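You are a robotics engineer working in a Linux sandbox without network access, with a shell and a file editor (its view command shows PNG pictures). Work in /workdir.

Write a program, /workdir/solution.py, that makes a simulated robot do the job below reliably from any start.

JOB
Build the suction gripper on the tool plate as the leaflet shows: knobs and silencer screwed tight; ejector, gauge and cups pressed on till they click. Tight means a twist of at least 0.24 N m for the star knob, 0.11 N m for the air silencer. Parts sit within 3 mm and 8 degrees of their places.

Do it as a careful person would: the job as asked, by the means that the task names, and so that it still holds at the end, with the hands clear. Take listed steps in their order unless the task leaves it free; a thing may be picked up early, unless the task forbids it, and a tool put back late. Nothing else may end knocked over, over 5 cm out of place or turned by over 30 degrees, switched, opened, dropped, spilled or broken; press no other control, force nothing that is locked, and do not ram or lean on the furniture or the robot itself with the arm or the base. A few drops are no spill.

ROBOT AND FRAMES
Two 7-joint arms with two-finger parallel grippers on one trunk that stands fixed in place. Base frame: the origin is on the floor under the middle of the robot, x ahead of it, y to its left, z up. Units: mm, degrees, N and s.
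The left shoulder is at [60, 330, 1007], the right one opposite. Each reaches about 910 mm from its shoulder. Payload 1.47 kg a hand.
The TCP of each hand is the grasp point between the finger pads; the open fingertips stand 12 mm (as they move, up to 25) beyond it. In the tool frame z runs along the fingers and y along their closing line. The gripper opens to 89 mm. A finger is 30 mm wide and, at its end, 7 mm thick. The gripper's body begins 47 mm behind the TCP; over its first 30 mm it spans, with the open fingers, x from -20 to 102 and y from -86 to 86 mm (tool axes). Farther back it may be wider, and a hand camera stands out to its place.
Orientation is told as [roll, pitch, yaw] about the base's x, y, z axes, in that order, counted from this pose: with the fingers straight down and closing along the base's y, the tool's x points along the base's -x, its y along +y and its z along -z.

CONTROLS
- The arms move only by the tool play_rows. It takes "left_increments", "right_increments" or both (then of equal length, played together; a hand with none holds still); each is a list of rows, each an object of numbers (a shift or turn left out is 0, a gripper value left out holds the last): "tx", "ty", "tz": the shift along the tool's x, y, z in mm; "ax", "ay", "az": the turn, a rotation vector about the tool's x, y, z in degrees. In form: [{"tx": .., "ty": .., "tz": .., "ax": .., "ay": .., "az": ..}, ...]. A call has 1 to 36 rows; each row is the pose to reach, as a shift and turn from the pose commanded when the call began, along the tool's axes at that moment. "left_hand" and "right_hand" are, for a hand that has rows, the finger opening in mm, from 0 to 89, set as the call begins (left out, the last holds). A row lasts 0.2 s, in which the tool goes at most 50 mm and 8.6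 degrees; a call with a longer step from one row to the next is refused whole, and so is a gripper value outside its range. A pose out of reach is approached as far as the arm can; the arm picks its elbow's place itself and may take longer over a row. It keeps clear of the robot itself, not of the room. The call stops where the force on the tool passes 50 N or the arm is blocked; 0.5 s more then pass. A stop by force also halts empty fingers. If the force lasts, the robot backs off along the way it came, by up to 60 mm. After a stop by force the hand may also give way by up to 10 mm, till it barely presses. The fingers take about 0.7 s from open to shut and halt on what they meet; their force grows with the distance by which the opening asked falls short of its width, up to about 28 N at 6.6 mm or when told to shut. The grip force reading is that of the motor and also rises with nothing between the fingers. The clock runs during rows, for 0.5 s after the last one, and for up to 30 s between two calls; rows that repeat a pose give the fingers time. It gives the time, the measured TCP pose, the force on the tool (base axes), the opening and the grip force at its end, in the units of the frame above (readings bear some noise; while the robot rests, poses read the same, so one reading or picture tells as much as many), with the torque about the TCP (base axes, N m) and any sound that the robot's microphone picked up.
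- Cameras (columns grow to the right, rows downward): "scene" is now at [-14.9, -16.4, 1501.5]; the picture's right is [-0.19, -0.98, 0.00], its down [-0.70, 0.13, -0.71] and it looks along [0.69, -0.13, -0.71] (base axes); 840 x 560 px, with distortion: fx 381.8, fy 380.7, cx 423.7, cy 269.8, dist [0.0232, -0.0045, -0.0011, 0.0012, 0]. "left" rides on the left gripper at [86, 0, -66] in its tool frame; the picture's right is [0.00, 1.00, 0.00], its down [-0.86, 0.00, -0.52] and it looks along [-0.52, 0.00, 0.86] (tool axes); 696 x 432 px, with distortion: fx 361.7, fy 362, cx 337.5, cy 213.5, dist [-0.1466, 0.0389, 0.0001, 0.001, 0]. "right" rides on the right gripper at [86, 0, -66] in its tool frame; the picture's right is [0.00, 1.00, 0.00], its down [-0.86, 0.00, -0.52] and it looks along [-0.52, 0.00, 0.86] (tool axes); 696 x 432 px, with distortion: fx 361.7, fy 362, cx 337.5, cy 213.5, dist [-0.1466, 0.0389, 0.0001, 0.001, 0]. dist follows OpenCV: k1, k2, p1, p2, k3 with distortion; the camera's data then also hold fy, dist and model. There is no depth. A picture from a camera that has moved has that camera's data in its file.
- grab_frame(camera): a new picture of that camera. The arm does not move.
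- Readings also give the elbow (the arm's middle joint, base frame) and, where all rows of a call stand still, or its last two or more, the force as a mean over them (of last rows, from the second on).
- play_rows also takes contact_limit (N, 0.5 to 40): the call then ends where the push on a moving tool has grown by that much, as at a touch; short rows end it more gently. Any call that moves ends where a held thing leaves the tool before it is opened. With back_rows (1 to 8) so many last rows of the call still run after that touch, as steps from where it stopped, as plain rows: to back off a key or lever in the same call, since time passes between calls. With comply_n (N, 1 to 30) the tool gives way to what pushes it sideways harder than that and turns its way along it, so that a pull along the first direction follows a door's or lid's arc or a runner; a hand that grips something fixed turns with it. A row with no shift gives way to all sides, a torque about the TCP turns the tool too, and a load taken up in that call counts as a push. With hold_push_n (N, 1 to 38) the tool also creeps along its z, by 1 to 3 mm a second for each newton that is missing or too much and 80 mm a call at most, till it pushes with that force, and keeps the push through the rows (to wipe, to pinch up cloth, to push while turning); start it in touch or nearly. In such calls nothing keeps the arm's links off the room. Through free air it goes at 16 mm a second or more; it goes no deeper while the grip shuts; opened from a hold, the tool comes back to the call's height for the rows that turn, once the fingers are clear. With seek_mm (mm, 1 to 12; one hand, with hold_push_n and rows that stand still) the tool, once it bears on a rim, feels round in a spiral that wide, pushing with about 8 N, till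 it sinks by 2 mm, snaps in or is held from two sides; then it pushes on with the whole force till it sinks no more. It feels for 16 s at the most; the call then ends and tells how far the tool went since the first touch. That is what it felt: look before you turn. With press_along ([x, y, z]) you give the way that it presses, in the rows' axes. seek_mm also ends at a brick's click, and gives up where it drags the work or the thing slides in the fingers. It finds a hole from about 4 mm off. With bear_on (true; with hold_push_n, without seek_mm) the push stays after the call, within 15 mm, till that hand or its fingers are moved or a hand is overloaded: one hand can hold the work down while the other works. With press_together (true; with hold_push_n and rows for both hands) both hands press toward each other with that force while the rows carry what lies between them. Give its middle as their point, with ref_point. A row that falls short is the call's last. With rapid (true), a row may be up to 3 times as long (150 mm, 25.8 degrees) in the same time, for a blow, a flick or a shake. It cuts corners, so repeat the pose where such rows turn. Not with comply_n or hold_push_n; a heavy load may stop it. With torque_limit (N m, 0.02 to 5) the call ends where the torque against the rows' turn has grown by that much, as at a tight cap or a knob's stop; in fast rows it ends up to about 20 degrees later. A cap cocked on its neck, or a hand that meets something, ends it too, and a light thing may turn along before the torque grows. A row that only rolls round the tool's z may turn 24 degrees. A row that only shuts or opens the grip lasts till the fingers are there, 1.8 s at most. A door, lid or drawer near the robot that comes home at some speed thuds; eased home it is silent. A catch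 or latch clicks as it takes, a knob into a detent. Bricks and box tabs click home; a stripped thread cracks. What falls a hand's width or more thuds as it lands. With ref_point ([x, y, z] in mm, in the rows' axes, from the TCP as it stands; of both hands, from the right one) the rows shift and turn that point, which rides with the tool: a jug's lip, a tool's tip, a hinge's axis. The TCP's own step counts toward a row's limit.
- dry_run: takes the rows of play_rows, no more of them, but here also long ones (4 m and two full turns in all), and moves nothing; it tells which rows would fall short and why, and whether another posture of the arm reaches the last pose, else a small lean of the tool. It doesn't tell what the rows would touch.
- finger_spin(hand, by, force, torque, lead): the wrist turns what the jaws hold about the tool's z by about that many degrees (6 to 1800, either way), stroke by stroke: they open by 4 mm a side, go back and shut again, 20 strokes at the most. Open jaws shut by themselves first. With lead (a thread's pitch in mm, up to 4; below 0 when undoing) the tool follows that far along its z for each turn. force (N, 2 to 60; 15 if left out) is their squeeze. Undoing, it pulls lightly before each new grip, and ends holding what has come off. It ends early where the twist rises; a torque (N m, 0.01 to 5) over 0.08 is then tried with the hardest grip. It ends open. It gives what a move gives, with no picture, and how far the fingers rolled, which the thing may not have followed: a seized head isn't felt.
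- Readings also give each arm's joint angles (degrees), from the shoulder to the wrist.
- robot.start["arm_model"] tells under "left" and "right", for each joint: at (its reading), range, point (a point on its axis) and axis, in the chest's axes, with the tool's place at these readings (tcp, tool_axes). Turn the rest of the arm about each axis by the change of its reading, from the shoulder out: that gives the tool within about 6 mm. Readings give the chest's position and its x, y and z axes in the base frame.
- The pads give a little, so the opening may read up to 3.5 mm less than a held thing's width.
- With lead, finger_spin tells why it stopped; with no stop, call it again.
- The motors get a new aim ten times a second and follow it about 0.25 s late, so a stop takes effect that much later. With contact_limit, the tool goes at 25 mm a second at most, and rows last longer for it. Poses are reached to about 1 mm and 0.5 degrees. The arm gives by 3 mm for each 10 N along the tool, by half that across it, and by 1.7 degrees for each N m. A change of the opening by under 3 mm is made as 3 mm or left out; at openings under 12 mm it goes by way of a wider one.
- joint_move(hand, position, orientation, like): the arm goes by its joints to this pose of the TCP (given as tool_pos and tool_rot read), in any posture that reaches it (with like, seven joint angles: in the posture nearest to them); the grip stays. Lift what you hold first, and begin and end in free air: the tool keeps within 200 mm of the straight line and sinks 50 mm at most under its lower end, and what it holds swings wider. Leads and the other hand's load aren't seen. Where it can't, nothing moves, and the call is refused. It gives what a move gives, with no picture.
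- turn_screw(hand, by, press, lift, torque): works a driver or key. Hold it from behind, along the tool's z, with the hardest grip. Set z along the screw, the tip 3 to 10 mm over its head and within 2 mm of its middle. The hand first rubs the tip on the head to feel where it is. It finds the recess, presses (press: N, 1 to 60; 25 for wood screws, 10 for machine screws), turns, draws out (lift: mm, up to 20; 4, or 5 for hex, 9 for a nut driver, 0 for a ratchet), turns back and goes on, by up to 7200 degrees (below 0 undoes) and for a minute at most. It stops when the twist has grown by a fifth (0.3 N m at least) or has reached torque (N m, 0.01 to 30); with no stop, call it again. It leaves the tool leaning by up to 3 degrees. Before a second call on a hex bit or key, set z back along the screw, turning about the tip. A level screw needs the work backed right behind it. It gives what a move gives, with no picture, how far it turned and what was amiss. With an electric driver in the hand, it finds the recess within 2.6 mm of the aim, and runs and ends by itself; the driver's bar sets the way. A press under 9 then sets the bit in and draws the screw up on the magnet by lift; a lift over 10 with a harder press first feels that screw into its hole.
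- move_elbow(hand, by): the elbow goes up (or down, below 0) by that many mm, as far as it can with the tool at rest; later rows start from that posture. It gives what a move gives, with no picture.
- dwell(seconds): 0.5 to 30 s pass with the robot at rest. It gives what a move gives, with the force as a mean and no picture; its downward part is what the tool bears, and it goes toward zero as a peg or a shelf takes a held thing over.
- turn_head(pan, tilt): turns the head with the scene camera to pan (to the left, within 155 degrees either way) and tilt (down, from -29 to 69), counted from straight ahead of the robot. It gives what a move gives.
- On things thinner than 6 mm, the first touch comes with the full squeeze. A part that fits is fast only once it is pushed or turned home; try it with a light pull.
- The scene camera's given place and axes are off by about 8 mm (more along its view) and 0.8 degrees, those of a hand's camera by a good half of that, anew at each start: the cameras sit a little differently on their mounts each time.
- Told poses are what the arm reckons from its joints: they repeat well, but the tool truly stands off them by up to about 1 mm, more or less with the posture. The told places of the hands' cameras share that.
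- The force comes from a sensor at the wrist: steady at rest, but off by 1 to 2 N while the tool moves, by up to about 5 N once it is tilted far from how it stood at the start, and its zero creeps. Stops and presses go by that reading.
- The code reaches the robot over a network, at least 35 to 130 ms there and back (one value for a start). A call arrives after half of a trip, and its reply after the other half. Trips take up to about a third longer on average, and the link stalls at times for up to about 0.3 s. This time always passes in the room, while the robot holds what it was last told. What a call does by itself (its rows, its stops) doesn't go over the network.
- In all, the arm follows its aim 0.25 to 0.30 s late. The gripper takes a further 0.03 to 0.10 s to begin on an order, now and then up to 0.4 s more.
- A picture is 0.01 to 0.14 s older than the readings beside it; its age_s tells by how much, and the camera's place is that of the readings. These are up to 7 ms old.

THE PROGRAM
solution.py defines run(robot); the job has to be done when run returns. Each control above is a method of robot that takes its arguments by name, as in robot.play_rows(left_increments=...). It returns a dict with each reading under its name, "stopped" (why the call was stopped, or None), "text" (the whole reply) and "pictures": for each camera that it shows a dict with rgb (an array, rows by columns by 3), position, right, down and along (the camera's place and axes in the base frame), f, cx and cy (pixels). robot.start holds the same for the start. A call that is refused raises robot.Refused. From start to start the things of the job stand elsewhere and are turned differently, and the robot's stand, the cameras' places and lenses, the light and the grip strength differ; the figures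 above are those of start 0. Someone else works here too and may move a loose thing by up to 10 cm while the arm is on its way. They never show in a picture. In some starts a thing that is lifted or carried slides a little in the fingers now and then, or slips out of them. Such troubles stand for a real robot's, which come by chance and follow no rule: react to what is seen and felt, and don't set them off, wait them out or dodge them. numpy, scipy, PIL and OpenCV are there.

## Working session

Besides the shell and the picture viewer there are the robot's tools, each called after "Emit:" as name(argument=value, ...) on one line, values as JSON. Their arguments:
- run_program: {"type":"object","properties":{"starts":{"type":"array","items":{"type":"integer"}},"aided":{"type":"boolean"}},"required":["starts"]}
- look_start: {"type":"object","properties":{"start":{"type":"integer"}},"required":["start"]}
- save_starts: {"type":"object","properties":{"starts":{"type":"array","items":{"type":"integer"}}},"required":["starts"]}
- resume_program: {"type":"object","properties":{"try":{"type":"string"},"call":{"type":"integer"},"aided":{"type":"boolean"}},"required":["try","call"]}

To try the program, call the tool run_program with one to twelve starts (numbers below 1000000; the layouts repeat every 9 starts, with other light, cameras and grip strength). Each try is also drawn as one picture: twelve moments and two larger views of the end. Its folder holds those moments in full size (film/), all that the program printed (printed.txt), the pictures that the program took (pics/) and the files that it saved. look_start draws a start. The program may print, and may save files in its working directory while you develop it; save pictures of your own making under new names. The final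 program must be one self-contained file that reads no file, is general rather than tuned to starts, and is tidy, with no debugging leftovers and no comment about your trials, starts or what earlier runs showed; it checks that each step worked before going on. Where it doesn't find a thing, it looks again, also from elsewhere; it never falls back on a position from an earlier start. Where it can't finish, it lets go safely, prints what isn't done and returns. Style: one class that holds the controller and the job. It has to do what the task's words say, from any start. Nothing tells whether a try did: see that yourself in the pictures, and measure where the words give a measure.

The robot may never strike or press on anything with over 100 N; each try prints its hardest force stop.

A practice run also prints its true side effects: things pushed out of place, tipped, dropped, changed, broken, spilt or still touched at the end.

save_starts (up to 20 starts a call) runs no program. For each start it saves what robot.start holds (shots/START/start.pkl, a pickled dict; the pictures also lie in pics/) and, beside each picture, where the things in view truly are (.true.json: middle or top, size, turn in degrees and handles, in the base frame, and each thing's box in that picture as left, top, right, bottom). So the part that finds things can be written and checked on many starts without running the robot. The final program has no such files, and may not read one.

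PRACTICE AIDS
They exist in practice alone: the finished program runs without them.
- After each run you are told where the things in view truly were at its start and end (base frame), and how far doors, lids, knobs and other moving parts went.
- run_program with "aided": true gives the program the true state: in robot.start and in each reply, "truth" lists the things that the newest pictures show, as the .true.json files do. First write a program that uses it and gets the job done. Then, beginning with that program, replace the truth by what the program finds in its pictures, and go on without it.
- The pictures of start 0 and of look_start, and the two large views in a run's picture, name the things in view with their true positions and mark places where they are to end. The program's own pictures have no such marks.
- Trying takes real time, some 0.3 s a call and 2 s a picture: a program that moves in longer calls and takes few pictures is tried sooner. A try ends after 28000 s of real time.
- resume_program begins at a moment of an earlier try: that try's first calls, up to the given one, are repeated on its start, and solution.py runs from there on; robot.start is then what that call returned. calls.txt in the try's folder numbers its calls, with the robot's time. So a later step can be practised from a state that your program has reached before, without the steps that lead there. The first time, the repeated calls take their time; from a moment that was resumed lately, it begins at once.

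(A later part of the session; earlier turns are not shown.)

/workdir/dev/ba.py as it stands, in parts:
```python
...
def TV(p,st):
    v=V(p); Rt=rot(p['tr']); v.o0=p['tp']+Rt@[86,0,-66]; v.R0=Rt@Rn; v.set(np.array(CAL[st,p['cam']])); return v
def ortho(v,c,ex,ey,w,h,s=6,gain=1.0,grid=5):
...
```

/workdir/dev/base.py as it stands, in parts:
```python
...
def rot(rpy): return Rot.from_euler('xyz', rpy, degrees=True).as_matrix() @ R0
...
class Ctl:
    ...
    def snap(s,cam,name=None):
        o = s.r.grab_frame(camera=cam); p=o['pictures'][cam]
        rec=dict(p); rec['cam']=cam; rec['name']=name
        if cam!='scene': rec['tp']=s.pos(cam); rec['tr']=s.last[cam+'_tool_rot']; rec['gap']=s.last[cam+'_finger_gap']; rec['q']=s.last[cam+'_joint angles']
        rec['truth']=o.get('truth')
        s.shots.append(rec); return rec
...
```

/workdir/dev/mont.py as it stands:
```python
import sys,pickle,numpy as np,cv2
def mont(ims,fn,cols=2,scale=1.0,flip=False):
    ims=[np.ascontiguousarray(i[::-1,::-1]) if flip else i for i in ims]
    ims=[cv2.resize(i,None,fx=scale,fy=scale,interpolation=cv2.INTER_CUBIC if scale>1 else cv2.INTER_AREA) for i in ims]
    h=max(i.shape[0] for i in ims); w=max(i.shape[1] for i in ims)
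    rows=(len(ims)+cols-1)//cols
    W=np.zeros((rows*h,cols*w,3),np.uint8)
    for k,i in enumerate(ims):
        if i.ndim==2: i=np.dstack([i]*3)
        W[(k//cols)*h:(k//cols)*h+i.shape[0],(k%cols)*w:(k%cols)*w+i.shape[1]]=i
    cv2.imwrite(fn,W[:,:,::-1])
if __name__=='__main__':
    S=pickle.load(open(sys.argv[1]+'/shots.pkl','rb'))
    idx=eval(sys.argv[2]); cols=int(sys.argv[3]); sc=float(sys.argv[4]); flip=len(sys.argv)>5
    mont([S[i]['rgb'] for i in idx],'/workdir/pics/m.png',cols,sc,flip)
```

View /workdir/pics/m.png

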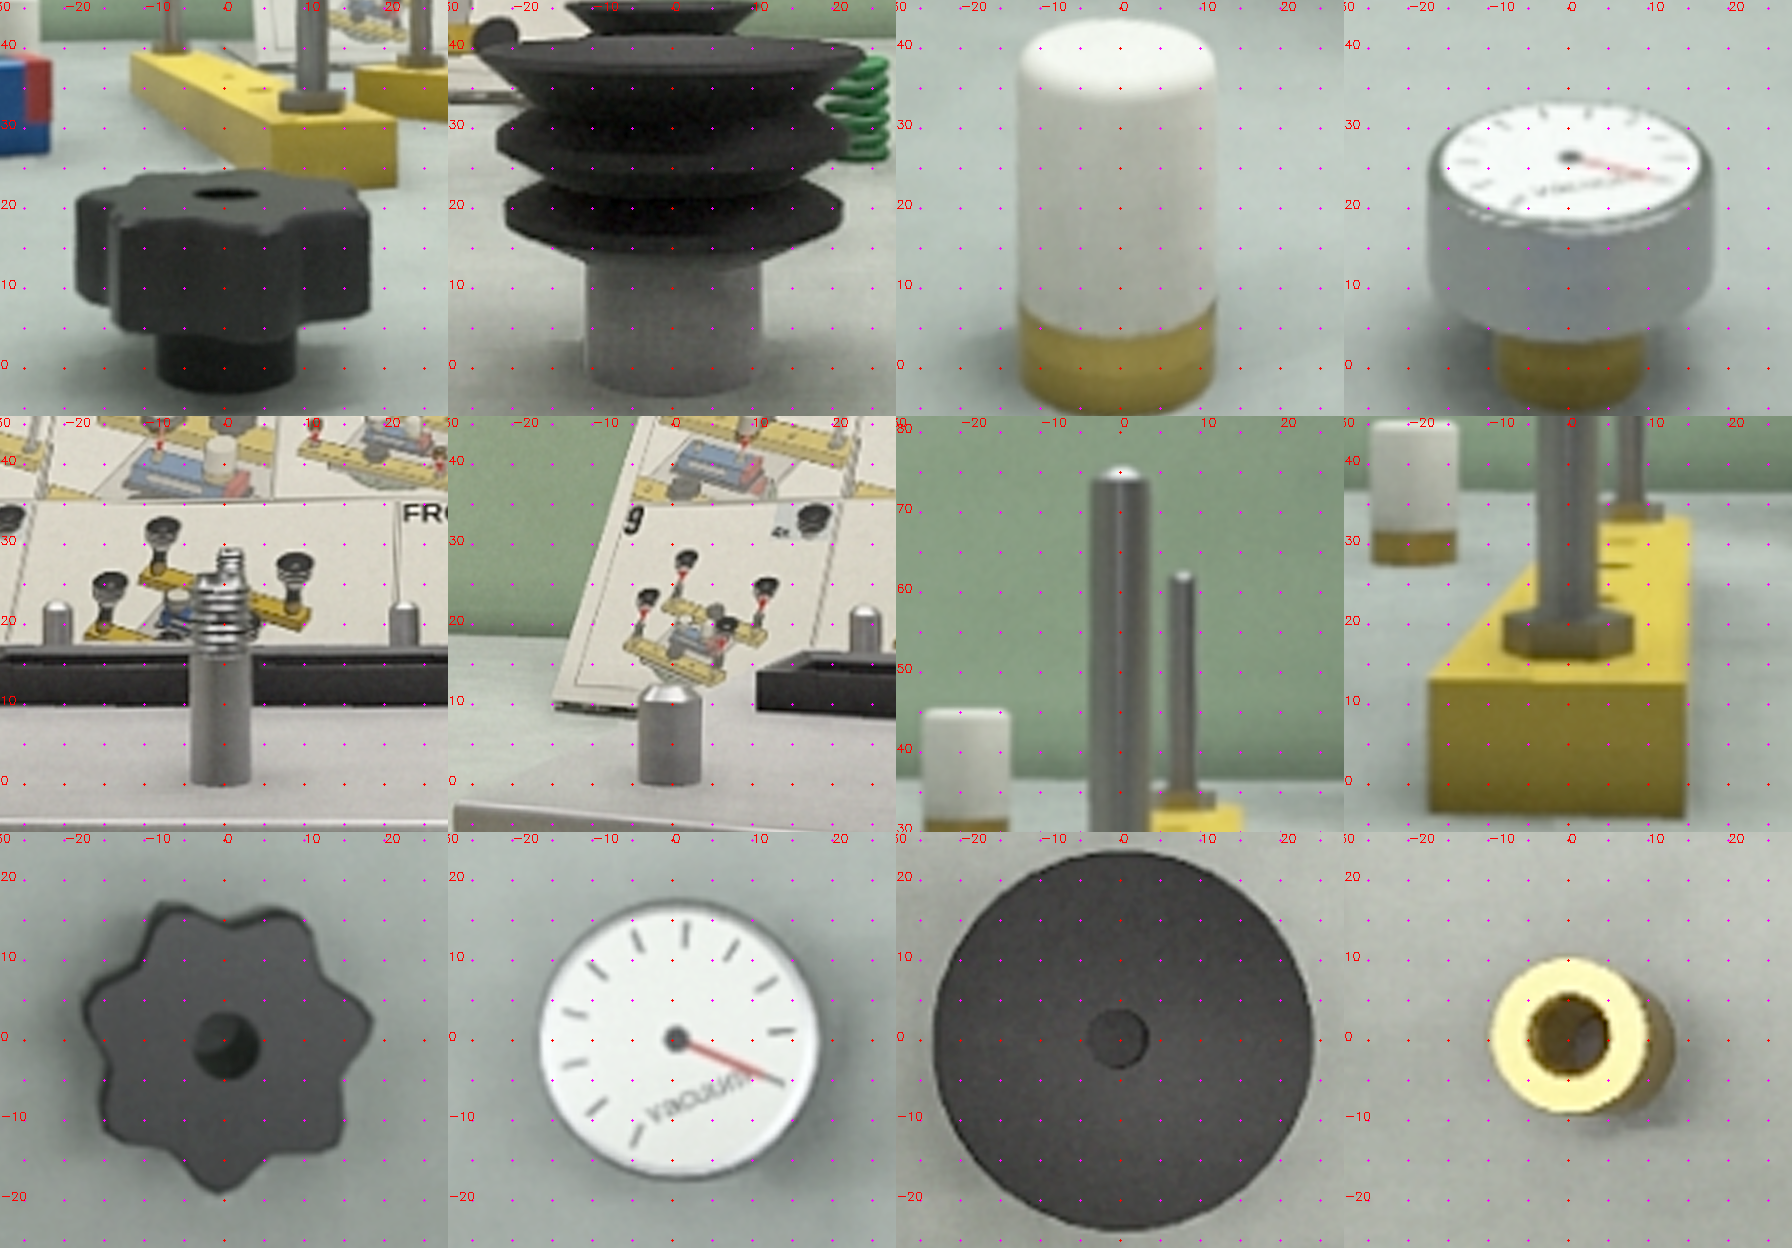

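View /workdir/pics/m1.png

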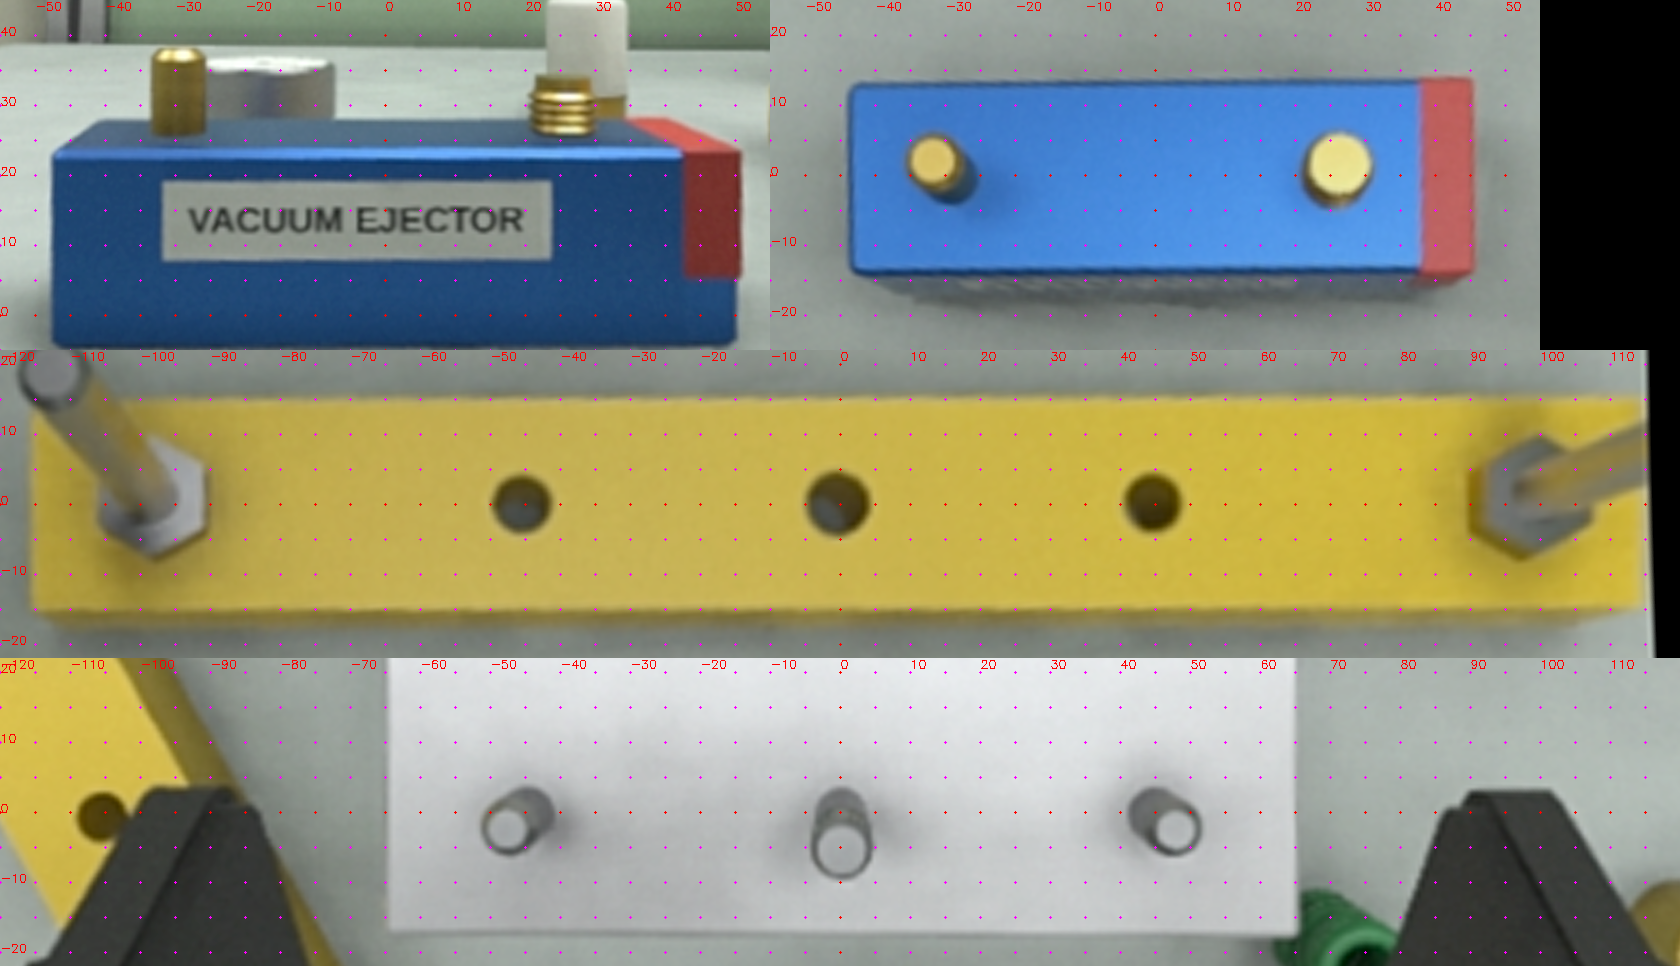

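```bash
cd /workdir/dev; cat > col.py <<'EOF'
from ba import *
import json
for st in (0,5,7,8):
    S=[TV(p,st) for p in pickle.load(open(f'/workdir/runs/005_start{st}/shots.pkl','rb'))]
    for h in ('left','right'):
        print(st,h,'medians',[np.median(v.rgb.reshape(-1,3),0).astype(int).tolist() for v in S if v.p['cam']==h][:11:2])
# finger tip: inner front corners of the pads
ims=[]
for st in (8,):
    S=[TV(p,st) for p in pickle.load(open(f'/workdir/runs/005_start{st}/shots.pkl','rb'))]
    for i in (0,15,16,17):
        v=S[i]; Rt=rot(v.p['tr']); g=v.p['gap']; print(g)
        ims.append(ortho(v,v.p['tp']+Rt@[0,g/2,0],Rt[:,0],Rt[:,2],25,(-25,32),s=6,gain=2.0))
    for i in (0,15,16,17,18):
        v=S[i]; Rt=rot(v.p['tr']); g=v.p['gap']
        ims.append(ortho(v,v.p['tp']+Rt@[15,g/2,0],Rt[:,1],Rt[:,2],25,(-25,32),s=6,gain=2.0))
mont(ims[:4]+ims[8:]+ims[4:8],'/workdir/pics/m.png',5)
ims=[]
for st in (0,5,7,8):
    S=[TV(p,st) for p in pickle.load(open(f'/workdir/runs/005_start{st}/shots.pkl','rb'))]
    for i in (1,19): ims.append(np.clip(S[i].img*150,0,255).astype(np.uint8))
mont(ims[0::2]+ims[1::2],'/workdir/pics/m1.png',4,0.7)
EOF
python3 col.py
```

```text
0 left medians [[170, 182, 171], [140, 149, 139], [146, 157, 147], [146, 156, 146], [149, 159, 149], [163, 173, 163]]
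0 right medians [[174, 179, 167], [154, 159, 147], [146, 151, 140], [168, 172, 157], [187, 192, 176], [162, 165, 149]]
5 left medians [[155, 168, 168], [121, 133, 130], [124, 136, 132], [138, 152, 150], [137, 151, 150], [140, 152, 151]]
5 right medians [[114, 128, 132], [97, 110, 112], [107, 122, 125], [96, 108, 107], [107, 120, 121], [91, 104, 104]]
7 left medians [[190, 197, 182], [173, 178, 163], [170, 176, 162], [178, 184, 171], [173, 178, 164], [177, 181, 166]]
7 right medians [[171, 179, 169], [149, 155, 145], [152, 159, 150], [167, 173, 159], [150, 155, 144], [159, 165, 153]]
8 left medians [[165, 159, 141], [152, 146, 126], [156, 151, 133], [149, 144, 126], [163, 157, 138], [160, 152, 134]]
8 right medians [[167, 169, 154], [148, 149, 135], [166, 167, 152], [160, 158, 139], [164, 161, 144], [145, 146, 130]]
88.8
59.9
34.8
18.9
```

View /workdir/pics/m.png

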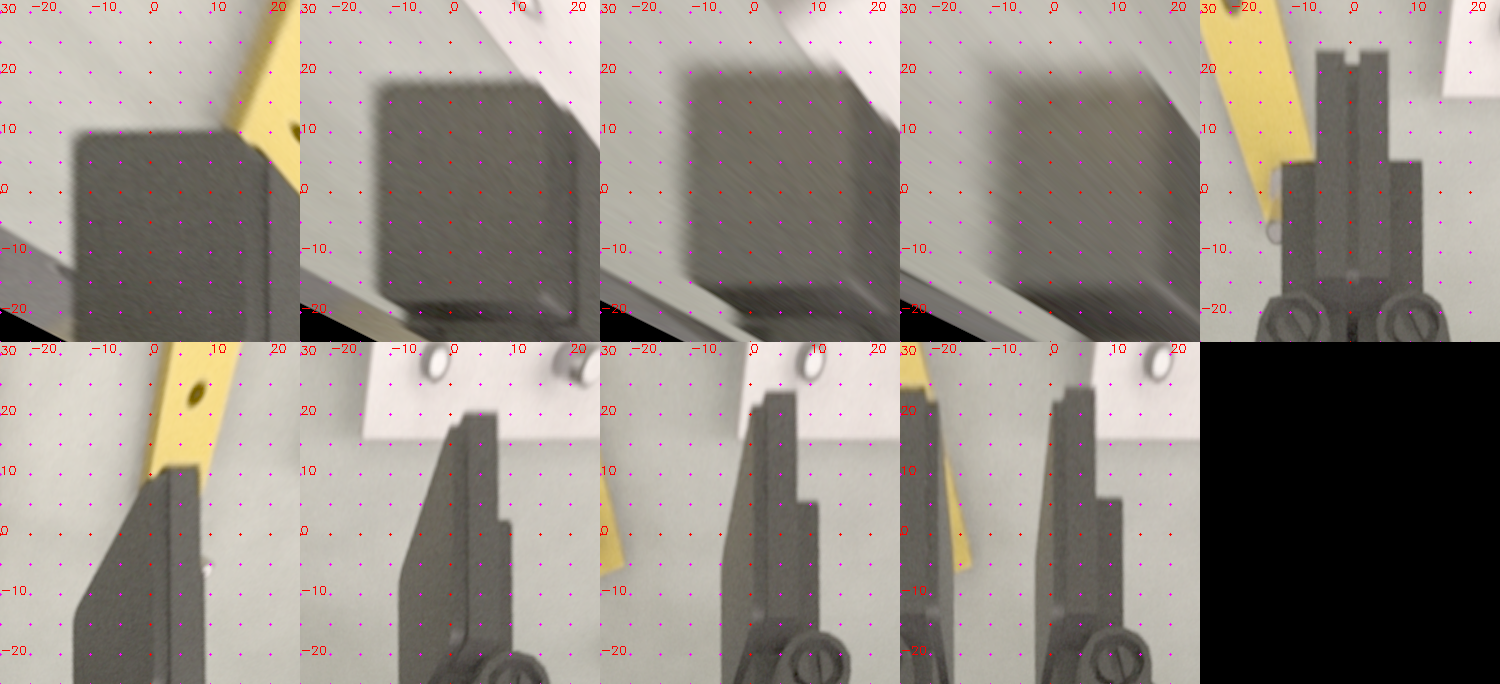

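View /workdir/pics/m1.png

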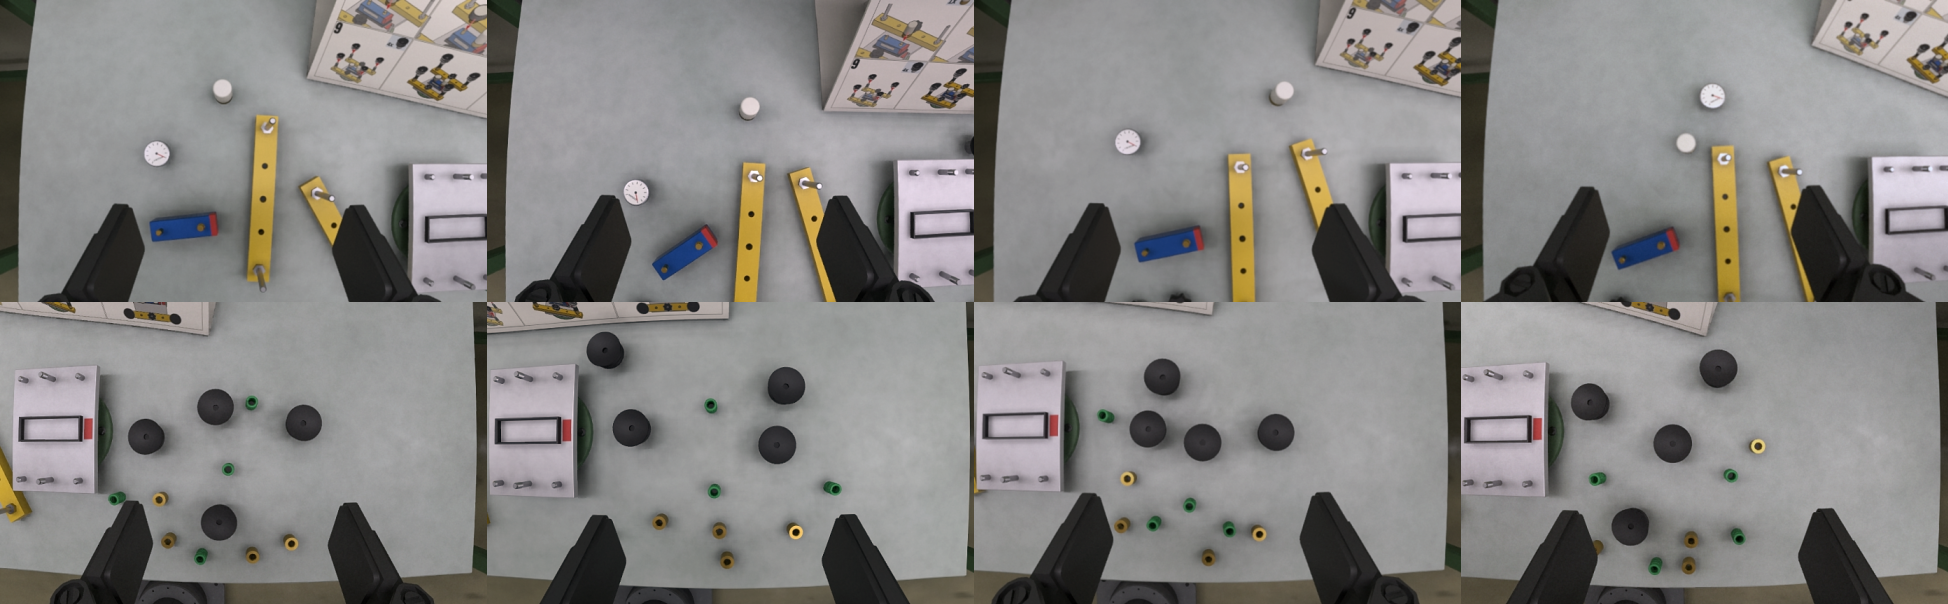

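```bash
mkdir -p /workdir/src; cd /workdir/src; cat > a_head.py <<'EOF'
"""Builds the suction gripper on the tool plate, step by step as its leaflet shows.

Both hands work leaning outward with their cameras on top: that gives the reach for the far
side of the plate, and the cameras then look almost straight down.  Things are found by colour
and measured by fitting the edges of a small solid model to the picture.
Units are mm, degrees, N and N m.  A pose is a pair (position, rotation matrix).
"""
from types import SimpleNamespace

import cv2
import numpy as np
from scipy.ndimage import gaussian_filter1d, map_coordinates
from scipy.spatial.transform import Rotation

UP = np.array([0.0, 0.0, 1.0])


def turn(vector):
    return Rotation.from_rotvec(vector, degrees=True).as_matrix()


def turn_between(first, second):
    """Rotation vector that takes one orientation to another, in base axes."""
    return Rotation.from_matrix(second @ first.T).as_rotvec(degrees=True)


def lean(heading, tilt):
    """Tool orientation with the fingers tilted from straight down toward a heading."""
    return turn(heading * UP) @ turn([0, -tilt, 0]) @ np.diag([1.0, -1.0, -1.0])


def upright(position, yaw=0.0):
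    return np.array(position, float), turn(yaw * UP)


def chain(first, second):
    return first[0] + first[1] @ second[0], first[1] @ second[1]


def inverse(pose):
    return -pose[1].T @ pose[0], pose[1].T


def shifted(pose, shift):
    return pose[0] + shift, pose[1]


def placed(pose, points):
    return np.asarray(points, float) @ pose[1].T + pose[0]


def bearing(vector):
    return float(np.degrees(np.arctan2(vector[1], vector[0])))


def yaw_of(pose):
    return bearing(pose[1][:, 0])


def tilt_of(pose):
    return float(np.degrees(np.arccos(np.clip(pose[1][2, 2], -1, 1))))


def wrap(angle, period=360.0):
    return (angle + period / 2) % period - period / 2


def box(xs, ys, zs):
    return np.array([(x, y, z) for x in xs for y in ys for z in zs], float)


def rings(*profile, x=0.0, y=0.0):
    """Points on level circles, each given as (radius, height)."""
    angle = np.radians(np.arange(0, 360, 7.5))
    return np.vstack([np.c_[x + r * np.cos(angle), y + r * np.sin(angle), np.full(48, float(z))]
                      for r, z in profile])


def lobe(index):
    """One of the seven lobes of the star knob."""
    angle = np.linspace(-1, 1, 9) * np.pi / 7
    radius = 16.7 + 1.55 * np.cos(7 * angle)
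    angle = angle + index * 2 * np.pi / 7
    rim = np.vstack([np.c_[radius * np.cos(angle), radius * np.sin(angle)], [[0, 0]]])
    return np.vstack([np.c_[rim, np.full(10, z)] for z in (8.5, 21.5)])


def fingertip(gap):
    """How far the fingertips stand beyond the TCP; they swing on 55 mm links."""
    return 24.3 - 55 + np.sqrt(55 ** 2 - (gap / 2 - 9) ** 2)


# The parts' dimensions, from the middle of their undersides.
PLATE_HEIGHT, FRAME_HEIGHT = 45.0, 7.0
STUD_X, STUD_TOP, PIN_Y, PIN_TOP = 70.0, 26.0, 45.0, 12.0
ARM_TOP, ROD_X, NUT_TOP, ROD_TOP = 15.0, 98.0, 19.0, 75.0
EJECTOR_TOP, GAUGE_X, SILENCER_X = 26.0, -29.0, 25.0

# A model lists convex pieces: (points, paint, role).  The outline of a "body" shows where no
# other body covers it, a "mark" is a patch on a face, and a "screen" only hides what is behind.
MODELS = {
    "plate": [(box((-86.8, 86.8), (-65, 65), (0,)), "light", "mark"),
              (box((-17.4, 17.4), (-48.3, 48.3), (0, FRAME_HEIGHT)), "dark", "body"),
              (box((-14, 14), (-63.1, -51), (0,)), "red", "mark")]
    + [(rings((4, 0), (4, top), x=x, y=y), None, "screen") for x in (-STUD_X, STUD_X)
       for y, top in ((-PIN_Y, PIN_TOP), (0, STUD_TOP), (PIN_Y, PIN_TOP))],
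    "ejector": [(box((-44, 44), (-13.5, 13.5), (0.5, EJECTOR_TOP - 0.3)), "vivid", "body"),
                (box((37, 45), (-14, 14), (8, EJECTOR_TOP)), "red", "body"),
                (box((37, 45), (-14, 14), (EJECTOR_TOP,)), "red", "mark"),
                (rings((4, 26), (4, 38), x=GAUGE_X), None, "screen"),
                (rings((5, 26), (5, 34), x=SILENCER_X), None, "screen")],
    "arm": [(box((-115, 115), (-15, 15), (0, ARM_TOP)), "yellow", "body")]
    + [(rings((r, ARM_TOP), x=x), "dark", "mark") for x, r in ((-PIN_Y, 4.2), (0, 4.5), (PIN_Y, 4.2))]
    + [(rings(*profile, x=x), None, "screen") for x in (-ROD_X, ROD_X)
       for profile in (((9, ARM_TOP), (9, NUT_TOP)), ((4, NUT_TOP), (4, ROD_TOP)))],
    "knob": [(lobe(index), "dark", "body") for index in range(7)]
    + [(rings((8.7, 0), (8.7, 8)), "dark", "body"), (rings((4.2, 22)), "pit", "mark")],
    "silencer": [(rings((11.3, 39.5)), "light", "mark"),
                 (rings((12.3, 0), (12.3, 8)), "yellow", "body"),
                 (rings((12.3, 8), (12.3, 38)), None, "body")],
    "gauge": [(rings((16, 26)), "light", "mark"), (rings((17.7, 10), (17.7, 25.5)), None, "body")],
    "bush": [(rings((9.5, 0), (9.5, 16)), "yellow", "body"), (rings((5.1, 16)), "pit", "mark")],
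    "spring": [(rings((8.3, 1.5), (8.3, 24.5)), "green", "body")],
    "cup": [(rings((24, 39.5), (22, 29), (21, 20)), "dark", "body"),
            (rings((11, 0), (11, 15)), None, "body")],
}

# For each loose part: its hand, its colour, the area of its colour patch seen from above,
# its width between the pads, its height, and the height of the fingers' lowest corner on it.
PARTS = {name: SimpleNamespace(hand=hand, paint=paint, area=area, width=width, height=height, low=low)
         for name, hand, paint, area, width, height, low in (
             ("ejector", "left", "blue", 2100, 28, 26, 9.5),
             ("arm", "left", "yellow", 6400, 30, 15, 2.5),
             ("knob", "left", "dark", 880, 35, 22, 4.0),
             ("silencer", "left", "light", 420, 24.5, 40, 12.0),
             ("gauge", "left", "light", 800, 35, 26, 6.0),
             ("bush", "right", "yellow", 280, 19, 16, 2.0),
             ("spring", "right", "green", 220, 17, 26, 4.0),
             ("cup", "right", "dark", 1810, 45, 40, 14.0))}

# How well a pixel matches a paint, from a picture in which the bench is (1, 1, 1),
# and the score above which it belongs to a patch of that paint.
PAINTS = {
    "dark": (lambda r, g, b, grey: 1 - grey, 0.42),
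    "pit": (lambda r, g, b, grey: -0.6 * np.log(grey + 0.05), None),
    "light": (lambda r, g, b, grey: grey - 1 + (r + b) / 2 - g, 0.16),
    "yellow": (lambda r, g, b, grey: (np.minimum(r, 1.25 * g) - b) / (grey + 0.3), 0.22),
    "green": (lambda r, g, b, grey: (g - r) / (grey + 0.3), 0.17),
    "blue": (lambda r, g, b, grey: (b - r) / (grey + 0.3), 0.3),
    "red": (lambda r, g, b, grey: (r - g) / (grey + 0.3), 0.3),
    "vivid": (lambda r, g, b, grey: np.abs(b - r) / (grey + 0.3), None),
}

SHOULDER = {"left": np.array([60.0, 330.0, 1007.0]), "right": np.array([60.0, -330.0, 1007.0])}
SIDE = {"left": 1, "right": -1}
NOMINAL_MOUNT = (np.array([86.0, 0.0, -66.0]), turn(90 * UP) @ turn([-31.12, 0, 0]))
ROW_KEYS = ("tx", "ty", "tz", "ax", "ay", "az")
EOF
cat > c_vision.py <<'EOF'

    # ---------------------------------------------------------------- seeing

    def look(self, hand):
        """Takes a picture with a hand's camera."""
        shot = self.robot.grab_frame(camera=hand)["pictures"][hand]
        return self.make_view(hand, shot, self.tool(hand), self.gap(hand))

    @staticmethod
    def make_view(hand, shot, tool, gap):
        image = shot["rgb"].astype(np.float32)
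        pixels = image[::4, ::4].reshape(-1, 3)
        grey = pixels.mean(axis=1)
        plain = (grey > 0.6 * np.percentile(grey, 70)) & (np.ptp(pixels, axis=1) < 0.35 * grey)
        image /= np.median(pixels[plain] if plain.sum() > 100 else pixels, axis=0) + 1e-3
        matrix = np.array([[shot["f"], 0, shot["cx"]], [0, shot.get("fy", shot["f"]), shot["cy"]], [0, 0, 1.0]])
        return SimpleNamespace(hand=hand, image=image, matrix=matrix, tool=tool, gap=gap, scores={},
                               lens=np.array(shot.get("dist", [0] * 5), float))

    @staticmethod
    def score(view, paint):
        if paint not in view.scores:
            view.scores[paint] = PAINTS[paint][0](*np.moveaxis(view.image, 2, 0), view.image.mean(axis=2))
        return view.scores[paint]

    def camera(self, view):
        return chain(view.tool, self.mount[view.hand])

    @staticmethod
    def flatten(camera, points):
        """Where points appear to an ideal pinhole camera."""
        local = (points - camera[0]) @ camera[1]
        return local[:, :2] / np.maximum(local[:, 2:], 5.0)

    @staticmethod
    def pixels(view, flat):
        k1, k2, p1, p2, k3 = view.lens
        x, y = flat.T
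        r2 = x * x + y * y
        gain = 1 + np.minimum(r2, 2.5) * (k1 + np.minimum(r2, 2.5) * (k2 + r2 * k3))
        bent = np.c_[x * gain + 2 * p1 * x * y + p2 * (r2 + 2 * x * x),
                     y * gain + p1 * (r2 + 2 * y * y) + 2 * p2 * x * y]
        return bent * np.diag(view.matrix)[:2] + view.matrix[:2, 2]

    def on_level(self, view, pixels, height):
        """Where the rays through some pixels meet a level plane."""
        flat = cv2.undistortPointsIter(np.array(pixels, float).reshape(-1, 1, 2), view.matrix, view.lens,
                                       None, None, (cv2.TERM_CRITERIA_COUNT, 20, 0)).reshape(-1, 2)
        origin, axes = self.camera(view)
        rays = np.c_[flat, np.ones(len(flat))] @ axes.T
        return origin + rays * ((height - origin[2]) / np.minimum(rays[:, 2], -0.05))[:, None]

    @staticmethod
    def finger_boxes(gap):
        """The two fingers as convex pieces in the tool frame."""
        tip = fingertip(gap)
        return [box((-wide, wide), (side * gap / 2, side * (gap / 2 + thick)), (tip - back, tip - front))
                for side in (1, -1) for wide, thick, front, back in ((15, 7, 0, 18), (15, 12, 18, 40), (19, 24, 40, 62))]

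    def cover(self, view, pieces, margin):
        """A mask of the pixels that convex pieces (in the base frame) cover."""
        mask = np.zeros(view.image.shape[:2], np.uint8)
        for piece in pieces:
            hull = cv2.convexHull(self.flatten(self.camera(view), piece).astype(np.float32))[:, 0]
            steps = np.linspace(0, 1, 6, endpoint=False)[:, None]
            rim = (hull[:, None] + steps * (np.roll(hull, -1, axis=0) - hull)[:, None]).reshape(-1, 2)
            cv2.fillPoly(mask, [np.clip(self.pixels(view, rim), -5000, 5000).round().astype(np.int32)], 1)
        return cv2.dilate(mask, np.ones((2 * margin + 1,) * 2, np.uint8)) > 0

    def blind(self, view, others=()):
        """The pixels hidden by the fingers and by other things, given as (name, pose)."""
        pieces = [placed(view.tool, piece) for piece in self.finger_boxes(view.gap)]
        pieces += [placed(pose, points) for name, pose in others
                   for points, _, role in MODELS[name] if role != "mark"]
        return self.cover(view, pieces, 2)

    def outline(self, view, name, pose):
        """Samples on a model's edges: model points, their pixels, outward normals and paints."""
        camera = self.camera(view)
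        model = MODELS[name]
        flats = [self.flatten(camera, placed(pose, points)) for points, _, _ in model]
        orders = [cv2.convexHull(flat.astype(np.float32), returnPoints=False)[:, 0] for flat in flats]
        hulls = [flat[order] for flat, order in zip(flats, orders)]
        sides = [np.roll(hull, -1, axis=0) - hull for hull in hulls]
        lengths = [np.linalg.norm(side, axis=1) + 1e-12 for side in sides]
        outward = [side[:, ::-1] * (1, -1) / length[:, None] for side, length in zip(sides, lengths)]
        focal = view.matrix[0, 0]
        samples = []
        for index, (points, paint, role) in enumerate(model):
            if paint is None:
                continue
            ends = np.cumsum(lengths[index])
            count = int(np.clip(ends[-1] * focal / 3, 12, 240))
            along = (np.arange(count) + 0.5) / count * ends[-1]
            edge = np.searchsorted(ends, along)
            share = (1 - (ends[edge] - along) / lengths[index][edge])[:, None]
            first, second = points[orders[index]][edge], points[np.roll(orders[index], -1)][edge]
            spots = first + share * (second - first)
            flat = self.flatten(camera, placed(pose, spots))
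            shown = np.ones(count, bool)
            for other, (_, _, other_role) in enumerate(model):
                if other != index and (other_role == "screen" or other_role == role == "body"):
                    outside = ((flat[:, None] - hulls[other]) * outward[other]).sum(axis=2).max(axis=1)
                    shown &= outside * focal > (2.0 if other_role == "screen" else 0.3)
            at = self.pixels(view, flat)
            normal = outward[index][edge]
            tangent = self.pixels(view, flat + 1e-3 * normal[:, ::-1] * (-1, 1)) - at
            normal = tangent[:, ::-1] * (1, -1) / np.linalg.norm(tangent, axis=1)[:, None]
            samples.append((spots[shown], at[shown], normal[shown], paint))
        return samples

    def edges(self, view, name, pose, blind, reach):
        """Finds the picture's edge within reach pixels of each visible sample of a model."""
        height, width = blind.shape

        def visible(at):
            column, row = at.round().astype(int).T
            inside = (column > 3) & (column < width - 4) & (row > 3) & (row < height - 4)
            return inside & ~blind[np.clip(row, 0, height - 1), np.clip(column, 0, width - 1)]

        steps = np.arange(-reach - 1, reach + 1.01, 0.5)
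        found, total = [np.zeros((0, 7))], 0
        for spots, at, normal, paint in self.outline(view, name, pose):
            keep = visible(at)
            spots, at, normal = spots[keep], at[keep], normal[keep]
            total += len(at)
            if not len(at):
                continue
            line = at[:, None] + steps[:, None] * normal[:, None]
            across = (normal[:, ::-1] * (-1, 1))[:, None]
            profile = np.mean([map_coordinates(self.score(view, paint), np.moveaxis(line + k * across, 2, 0)[::-1],
                                               order=1, mode="nearest") for k in (-1, 0, 1)], axis=0)
            fall = gaussian_filter1d(profile[:, :-2] - profile[:, 2:], 1.0, axis=1)
            peak = 1 + np.argmax(fall[:, 1:-1] * (1 - 0.3 * (steps[2:-2] / reach) ** 2), axis=1)
            before, top, after = (fall[np.arange(len(at)), peak + k] for k in (-1, 0, 1))
            offset = steps[peak + 1] + np.clip(0.25 * (before - after) / np.minimum(before - 2 * top + after, -1e-9),
                                               -0.5, 0.5)
            edge = at + offset[:, None] * normal
            good = (top > 0.03) & (np.abs(offset) < reach) & visible(edge)
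            found.append(np.c_[spots, edge, normal][good])
        return np.vstack(found), total

    def misfit(self, view, camera, pose, found):
        at = self.pixels(view, self.flatten(camera, placed(pose, found[:, :3])))
        return ((at - found[:, 3:5]) * found[:, 5:]).sum(axis=1)

    @staticmethod
    def solve(residual, start, slack, scale):
        """Robust Gauss-Newton fit; slack holds the prior deviation of each unknown (0: fixed)."""
        free = np.flatnonzero(slack)
        values = np.array(start, float)
        for _ in range(4):
            errors = residual(values)
            slopes = np.array([(residual(values + 0.01 * np.eye(len(values))[k]) - errors) / 0.01 for k in free]).T
            weights = 1 / (1 + (errors / scale) ** 2) ** 2
            prior = np.asarray(slack, float)[free] ** -2
            normal = slopes.T @ (weights[:, None] * slopes) + np.diag(prior)
            values[free] -= np.linalg.solve(normal, slopes.T @ (weights * errors) + prior * values[free])
        return values

    def fit(self, view, name, guess, slack, others=(), reach=8):
        """Fits a model's pose to a picture; slack is (x, y, z, roll, pitch, yaw) in its own axes.

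        The result holds the pose, the share of its visible outline that lies on an edge in the
        picture, and the number of visible samples.
        """
        blind = self.blind(view, others)
        camera = self.camera(view)

        def moved(values):
            return chain(guess, (values[:3], turn(values[3:])))

        values = np.zeros(6)
        for span in [span for span in (24, 16, 12, 8, 5, 3) if span <= reach] + [2.5]:
            found, total = self.edges(view, name, moved(values), blind, span)
            if len(found) < 8:
                return SimpleNamespace(pose=guess, support=0.0, seen=total, found=found)
            values = self.solve(lambda v: self.misfit(view, camera, moved(v), found), values, slack, span / 2)
        support = np.sum(np.abs(self.misfit(view, camera, moved(values), found)) < 1.2) / total
        return SimpleNamespace(pose=moved(values), support=float(support), seen=total, found=found)

    def patches(self, view, paint):
        """Contours of the patches of one paint, each with a flag for being cut off by fingers or frame."""
        blind = self.blind(view)
        blind[:2], blind[-2:], blind[:, :2], blind[:, -2:] = True, True, True, True
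        score = cv2.GaussianBlur(self.score(view, paint), (0, 0), 1.0)
        if paint == "light":
            score = score - cv2.morphologyEx(score, cv2.MORPH_OPEN, np.ones((101, 101), np.uint8))
        mask = ((score > PAINTS[paint][1]) & ~blind).astype(np.uint8)
        near = cv2.dilate(blind.astype(np.uint8), np.ones((3, 3), np.uint8))
        contours = cv2.findContours(mask, cv2.RETR_LIST, cv2.CHAIN_APPROX_NONE)[0]
        return [(contour[:, 0], bool(near[contour[:, 0, 1], contour[:, 0, 0]].any()))
                for contour in contours if cv2.contourArea(contour, oriented=True) < -40]

    @staticmethod
    def rectangle(points):
        """Middle, length, width and bearing of the smallest rectangle round level points."""
        middle, (first, second), angle = cv2.minAreaRect(points[:, :2].astype(np.float32))
        return np.array(middle), max(first, second), min(first, second), angle + (90 if second > first else 0)

    def paint_at(self, view, paint, points):
        at = self.pixels(view, self.flatten(self.camera(view), np.atleast_2d(points)))
        return map_coordinates(self.score(view, paint), at.T[::-1], order=1, mode="constant")

    def spot_plate(self, view):
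        """The tool plate in a picture, by its black frame and red mark; None if it isn't there."""
        origin = self.camera(view)[0]
        best = None
        for contour, cut in self.patches(view, "dark"):
            middle, length, width, angle = self.rectangle(self.on_level(view, contour, origin[2] - 100))
            if cut or not 2.2 < length / max(width, 1e-3) < 3.2 or not 15 < length < 130:
                continue
            top = origin + (np.r_[middle, origin[2] - 100] - origin) * 97.5 / length
            for yaw in (angle - 90, angle + 90):
                guess = upright(top - UP * FRAME_HEIGHT / 2, yaw)
                if self.paint_at(view, "red", placed(guess, [0, -57, 0]))[0] > 0.2:
                    fit = self.fit(view, "plate", guess, (10, 10, 10, 0.5, 0.5, 5), reach=8)
                    if fit.support > (best.support if best else 0.55):
                        best = fit
        return best

    def fit_loose(self, view, name, guess, reach=8):
        """Fits a part that stands on the bench."""
        turning = 10 if name in ("ejector", "arm", "knob") else 0
        guesses = [guess]
        if name == "knob":
            guesses = [chain(guess, upright([0, 0, 0], yaw)) for yaw in (0, 13, 26, 39)]
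        return max((self.fit(view, name, each, (8, 8, 0.3, 0, 0, turning), reach=reach) for each in guesses),
                   key=lambda fit: fit.support)

    def spot(self, view, name):
        """Poses of the parts of one kind that stand on the bench in a picture."""
        part = PARTS[name]
        level = self.bench + part.height * (1 if part.paint == "light" else 0.75)
        poses = []
        for contour, cut in self.patches(view, part.paint):
            rim = self.on_level(view, contour, level)
            middle, length, width, angle = self.rectangle(rim)
            area = cv2.contourArea(rim[:, :2].astype(np.float32))
            if not 0.6 < area / part.area < 3.2 or (cut and name == "arm" and length < 215):
                continue
            guess = upright(np.r_[middle, self.bench], wrap(angle, 180) if name in ("ejector", "arm") else 0)
            if name == "ejector":
                ends = self.paint_at(view, "red", placed(guess, [[45, 0, 26], [-45, 0, 26]]))
                guess = chain(guess, upright([0, 0, 0], 180 * int(ends[1] > ends[0])))
                guess = chain(guess, upright([3.5, 0, 0]))
            fit = self.fit_loose(view, name, guess)
            if fit.support > 0.7 and fit.seen >= 20 and self.clear_of_plate(fit.pose[0]):
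                poses.append(fit.pose)
        return poses

    def clear_of_plate(self, point):
        x, y, _ = np.abs(placed(inverse(self.plate), point))
        return x > 90 or y > 68

    def calibrate(self, hand, sightings):
        """Finds the camera's true mount and the plate's pose from several views of the plate."""
        start = upright(np.mean([fit.pose[0] for _, fit in sightings], axis=0), yaw_of(sightings[0][1].pose))

        def unpack(values):
            return (chain(start, upright(values[:3], values[3])),
                    chain(NOMINAL_MOUNT, (values[4:7], turn(values[7:]))))

        def residual(values):
            plate, mount = unpack(values)
            return np.concatenate([self.misfit(view, chain(view.tool, mount), plate, fit.found)
                                   for view, fit in sightings])

        values = np.zeros(10)
        for scale in (30, 5, 1):
            values = self.solve(residual, values, (30, 30, 30, 5, 3, 3, 4, 0.2, 0.2, 0.2), scale)
        self.plate, self.mount[hand] = unpack(values)
        self.bench = self.plate[0][2] - PLATE_HEIGHT
        return float(np.median(np.abs(residual(values))))
EOF
cat > ../dev/off.py <<'EOF'
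import sys,pickle,json,glob,time; sys.path.insert(0,'/workdir/dev')
from mont import mont
src=open('/workdir/src/a_head.py').read()+"\nclass J:\n"+open('/workdir/src/c_vision.py').read()
exec(src)
np.set_printoptions(precision=2,suppress=True,linewidth=170)
def rot(rpy): return Rotation.from_euler('xyz', rpy, degrees=True).as_matrix() @ np.diag([-1.,1,-1])
def load(run):
    j=J(); j.mount={'left':NOMINAL_MOUNT,'right':NOMINAL_MOUNT}
    S=pickle.load(open(run+'/shots.pkl','rb')); vs=[]
    for s in S:
        v=j.make_view(s['cam'],s,(s['tp'],rot(s['tr'])),s['gap']); v.name=s['name']; v.rgb=s['rgb']; vs.append(v)
        if 'mount' in s: j.mount[s['cam']]=s['mount']
    return j,vs
def draw(j,v,items,sc=2):
    im=cv2.resize(np.clip(v.image*150,0,255).astype(np.uint8),None,fx=sc,fy=sc,interpolation=cv2.INTER_CUBIC)
    bl=j.blind(v)
    for name,pose in items:
        for sp,at,n,p in j.outline(v,name,pose):
            for a in at:
                x,y=((a+.5)*sc-.5).round().astype(int)
                if 0<=x<im.shape[1] and 0<=y<im.shape[0]: cv2.circle(im,(int(x),int(y)),1 if sc>2 else 0,(0,255,255) if bl[y//sc,x//sc] else (255,0,255),-1)
    return im
EOF
cat > ../dev/t1.py <<'EOF'
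from off import *
for st in (0,5,7,8):
    j,vs=load(f'/workdir/runs/005_start{st}')
    for h in ('left','right'):
        t=time.time()
        sg=[(v,j.spot_plate(v)) for v in vs if v.hand==h and v.name=='plate']
        print(st,h,[f and round(f.support,2) for v,f in sg],end=' ')
        r=j.calibrate(h,[(v,f) for v,f in sg if f]); print('res %.2f'%r,j.plate[0],'%.2f'%yaw_of(j.plate),j.mount[h][0],'%.1fs'%(time.time()-t))
        for name,part in PARTS.items():
            if part.hand!=h: continue
            G=[]
            for v in vs:
                if v.hand==h and v.name in('survey','parts','plate'):
                    for p in j.spot(v,name):
                        for g in G:
                            if np.linalg.norm(g[0][:2]-p[0][:2])<10: g.append(np.r_[p[0],yaw_of(p)]); break
                        else: G.append([np.r_[p[0],yaw_of(p)]])
            print('   ',name,'; '.join('%s n%d sd%s'%(np.mean(g,0)[[0,1,3]].round(1),len(g),np.std(g,0)[:2].round(1)) for g in G))
EOF
cd ../dev; time python3 t1.py
```

```text
0 left [0.97, 1.0, 1.0, None, 1.0, 1.0, None] res 0.17 [709.68 -20.29 784.23] -0.09 [ 85.8   -0.93 -63.96] 0.4s
    ejector [710.6 352.5 -82.7] n5 sd[0.4 0.2]
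    arm [673.2 123.2  29.7] n4 sd[0.3 0.8]; [749.9 245.3  -3. ] n4 sd[0.1 0.2]; [761.6 243.4  -2.9] n1 sd[0. 0.]
    knob [531.2 305.6  22.3] n3 sd[0.3 0.2]; [544.2 388.5 -21. ] n2 sd[0.2 0.2]
    silencer [896.5 300.1   0. ] n1 sd[0. 0.]
    gauge [810.3 389.8   0. ] n2 sd[0.2 0.2]
0 right [1.0, 1.0, 1.0, None, 0.99, 0.95, 1.0] res 0.13 [710.67 -20.05 785.34] 0.11 [ 91.15  -0.9  -71.56] 0.5s
    bush [ 531.  -300.8    0. ] n2 sd[0.3 0.1]; [ 550.4 -356.     0. ] n2 sd[0.2 0.1]; [ 550.7 -178.7    0. ] n3 sd[0.2 0.2]; [ 611.8 -167.3    0. ] n6 sd[0.3 0.3]
    spring [ 530.1 -226.6    0. ] n2 sd[0.1 0.1]; [ 611.9 -102.9    0. ] n6 sd[0.4 0.3]; [ 749.5 -297.5    0. ] n5 sd[0.3 0.3]; [ 656.6 -265.5    0. ] n5 sd[0.1 0.3]
    cup [ 587.3 -254.1    0. ] n3 sd[0.2 0.4]; [ 700.1 -155.4    0. ] n8 sd[0.3 0.2]; [ 719.6 -365.     0. ] n6 sd[0.2 0.3]; [ 739.3 -248.9    0. ] n6 sd[0.2 0.2]
5 left [0.95, 1.0, 1.0, None, 1.0, 1.0, 1.0] res 0.14 [710.26 -19.59 785.13] 0.03 [ 84.85  -0.15 -67.37] 0.4s
    ejector [672.6 333.2 -55.5] n5 sd[0.2 0.3]
    arm [680.9 245.4  -3.8] n3 sd[0.1 0.3]; [691.1 244.5  -3.8] n1 sd[0. 0.]; [675.  141.3  16.7] n3 sd[0.3 0.3]
    knob [544.5 335.7   5.1] n3 sd[0.2 0.3]; [576.5 396.6 -15.3] n2 sd[0.2 0. ]; [1128.6  -89.7   -1.2] n1 sd[0. 0.]
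    silencer [869.6 244.4   0. ] n1 sd[0. 0.]
    gauge [754.9 398.6   0. ] n3 sd[0.3 0.8]
5 right [1.0, 0.99, 1.0, None, None, 0.96, None] res 0.11 [710.83 -20.06 783.98] 0.20 [ 85.44   1.45 -56.61] 0.4s
    bush [ 530.5 -284.7    0. ] n2 sd[0. 0.]; [ 572.2 -378.9    0. ] n3 sd[0.2 0.1]; [ 573.6 -273.8    0. ] n3 sd[0.  0.2]; [ 585.4 -191.6    0. ] n4 sd[0.4 0.3]
    spring [ 629.9 -267.8    0. ] n7 sd[0.4 0.5]; [ 632.5 -430.8    0. ] n4 sd[0.5 0.9]; [ 744.3 -263.     0. ] n6 sd[0.4 0.3]; [ 563.9 -114.9    0. ] n3 sd[0.4 0.3]
    cup [ 691.4 -347.1    0. ] n6 sd[0.4 0.4]; [ 713.3 -161.5    0. ] n9 sd[0.4 0.3]; [ 766.7 -359.6    0. ] n5 sd[0.4 0.4]; [ 818.5 -121.3    0. ] n8 sd[0.5 0.2]
7 left [0.97, 1.0, 1.0, None, 0.99, 1.0, None] res 0.19 [709.14 -19.98 783.58] -0.13 [ 83.46  -1.75 -62.09] 0.4s
    ejector [687.4 339.9 -77.1] n6 sd[0.4 0.4]
    arm [695.6 241.3   1.9] n3 sd[0.3 0.2]; [718.3 121.8  18.1] n4 sd[0.3 0.4]
    knob [583.7 389.2  16.1] n3 sd[0.2 0.4]; [597.2 328.2  19.1] n3 sd[0.4 0.5]
    silencer 
    gauge [826.6 396.6   0. ] n3 sd[0.2 0.6]
7 right [1.0, 1.0, 1.0, None, 1.0, None, 1.0] res 0.15 [709.66 -19.57 784.47] -0.02 [ 82.08   0.52 -68.07] 0.4s
    bush [ 524.2 -280.6    0. ] n2 sd[0. 0.]; [ 560.1 -351.8    0. ] n2 sd[0.2 0. ]; [ 570.1 -157.     0. ] n3 sd[0.2 0.2]; [ 637.7 -168.1    0. ] n7 sd[0.3 0.5]
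    spring [ 567.5 -309.7    0. ] n2 sd[0.  0.4]; [ 575.2 -204.5    0. ] n3 sd[0.1 0. ]; [ 601.6 -255.3    0. ] n4 sd[0.3 0.6]; [ 725.1 -135.8    0. ] n8 sd[0.4 0.4]
    cup [ 686.9 -273.     0. ] n5 sd[0.1 0. ]; [ 700.3 -368.     0. ] n6 sd[0.2 0.3]; [ 704.5 -202.5    0. ] n4 sd[0.1 0.1]; [ 772.8 -220.5    0. ] n6 sd[0.2 0.4]
8 left [0.97, 0.98, 0.99, None, 0.98, None, 0.94] res 0.28 [710.55 -20.32 784.99] 0.02 [ 83.54  -0.05 -71.37] 0.4s
    ejector [674.5 354.9 -69.7] n5 sd[0.3 0.3]
    arm [701.6 242.7   2.1] n4 sd[0.1 0.2]; [687.2 135.8  15.7] n3 sd[0.2 0.2]
    knob [525.4 258.4   4.9] n2 sd[0.2 0.3]; [581.  396.7  10.4] n3 sd[0.2 0.4]
    silencer 
    gauge [885.7 260.1   0. ] n5 sd[0.6 0.3]
8 right [1.0, 0.99, 1.0, None, 1.0, None, None] res 0.15 [710.26 -19.63 784.68] 0.20 [ 81.6   -0.05 -57.12] 0.3s
    bush [ 520.8 -269.6    0. ] n2 sd[0.3 0.1]; [ 558.4 -273.1    0. ] n2 sd[0.2 0. ]; [ 687.  -364.1    0. ] n5 sd[0.1 0.2]; [ 543.2 -136.1    0. ] n2 sd[0.2 0.1]
    spring [ 522.3 -223.6    0. ] n2 sd[0.1 0. ]; [ 564.1 -337.3    0. ] n2 sd[0.2 0.1]; [ 643.4 -145.3    0. ] n7 sd[0.3 0.2]; [ 648.  -326.6    0. ] n5 sd[0.2 0.4]
    cup [ 584.8 -196.     0. ] n4 sd[0.4 0.3]; [ 690.2 -251.3    0. ] n8 sd[0.3 0.5]; [ 744.3 -143.4    0. ] n8 sd[0.3 0.3]; [ 785.5 -309.     0. ] n4 sd[0.1 0.2]
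real	0m38.197s
user	0m37.499s
sys	0m0.866s
```

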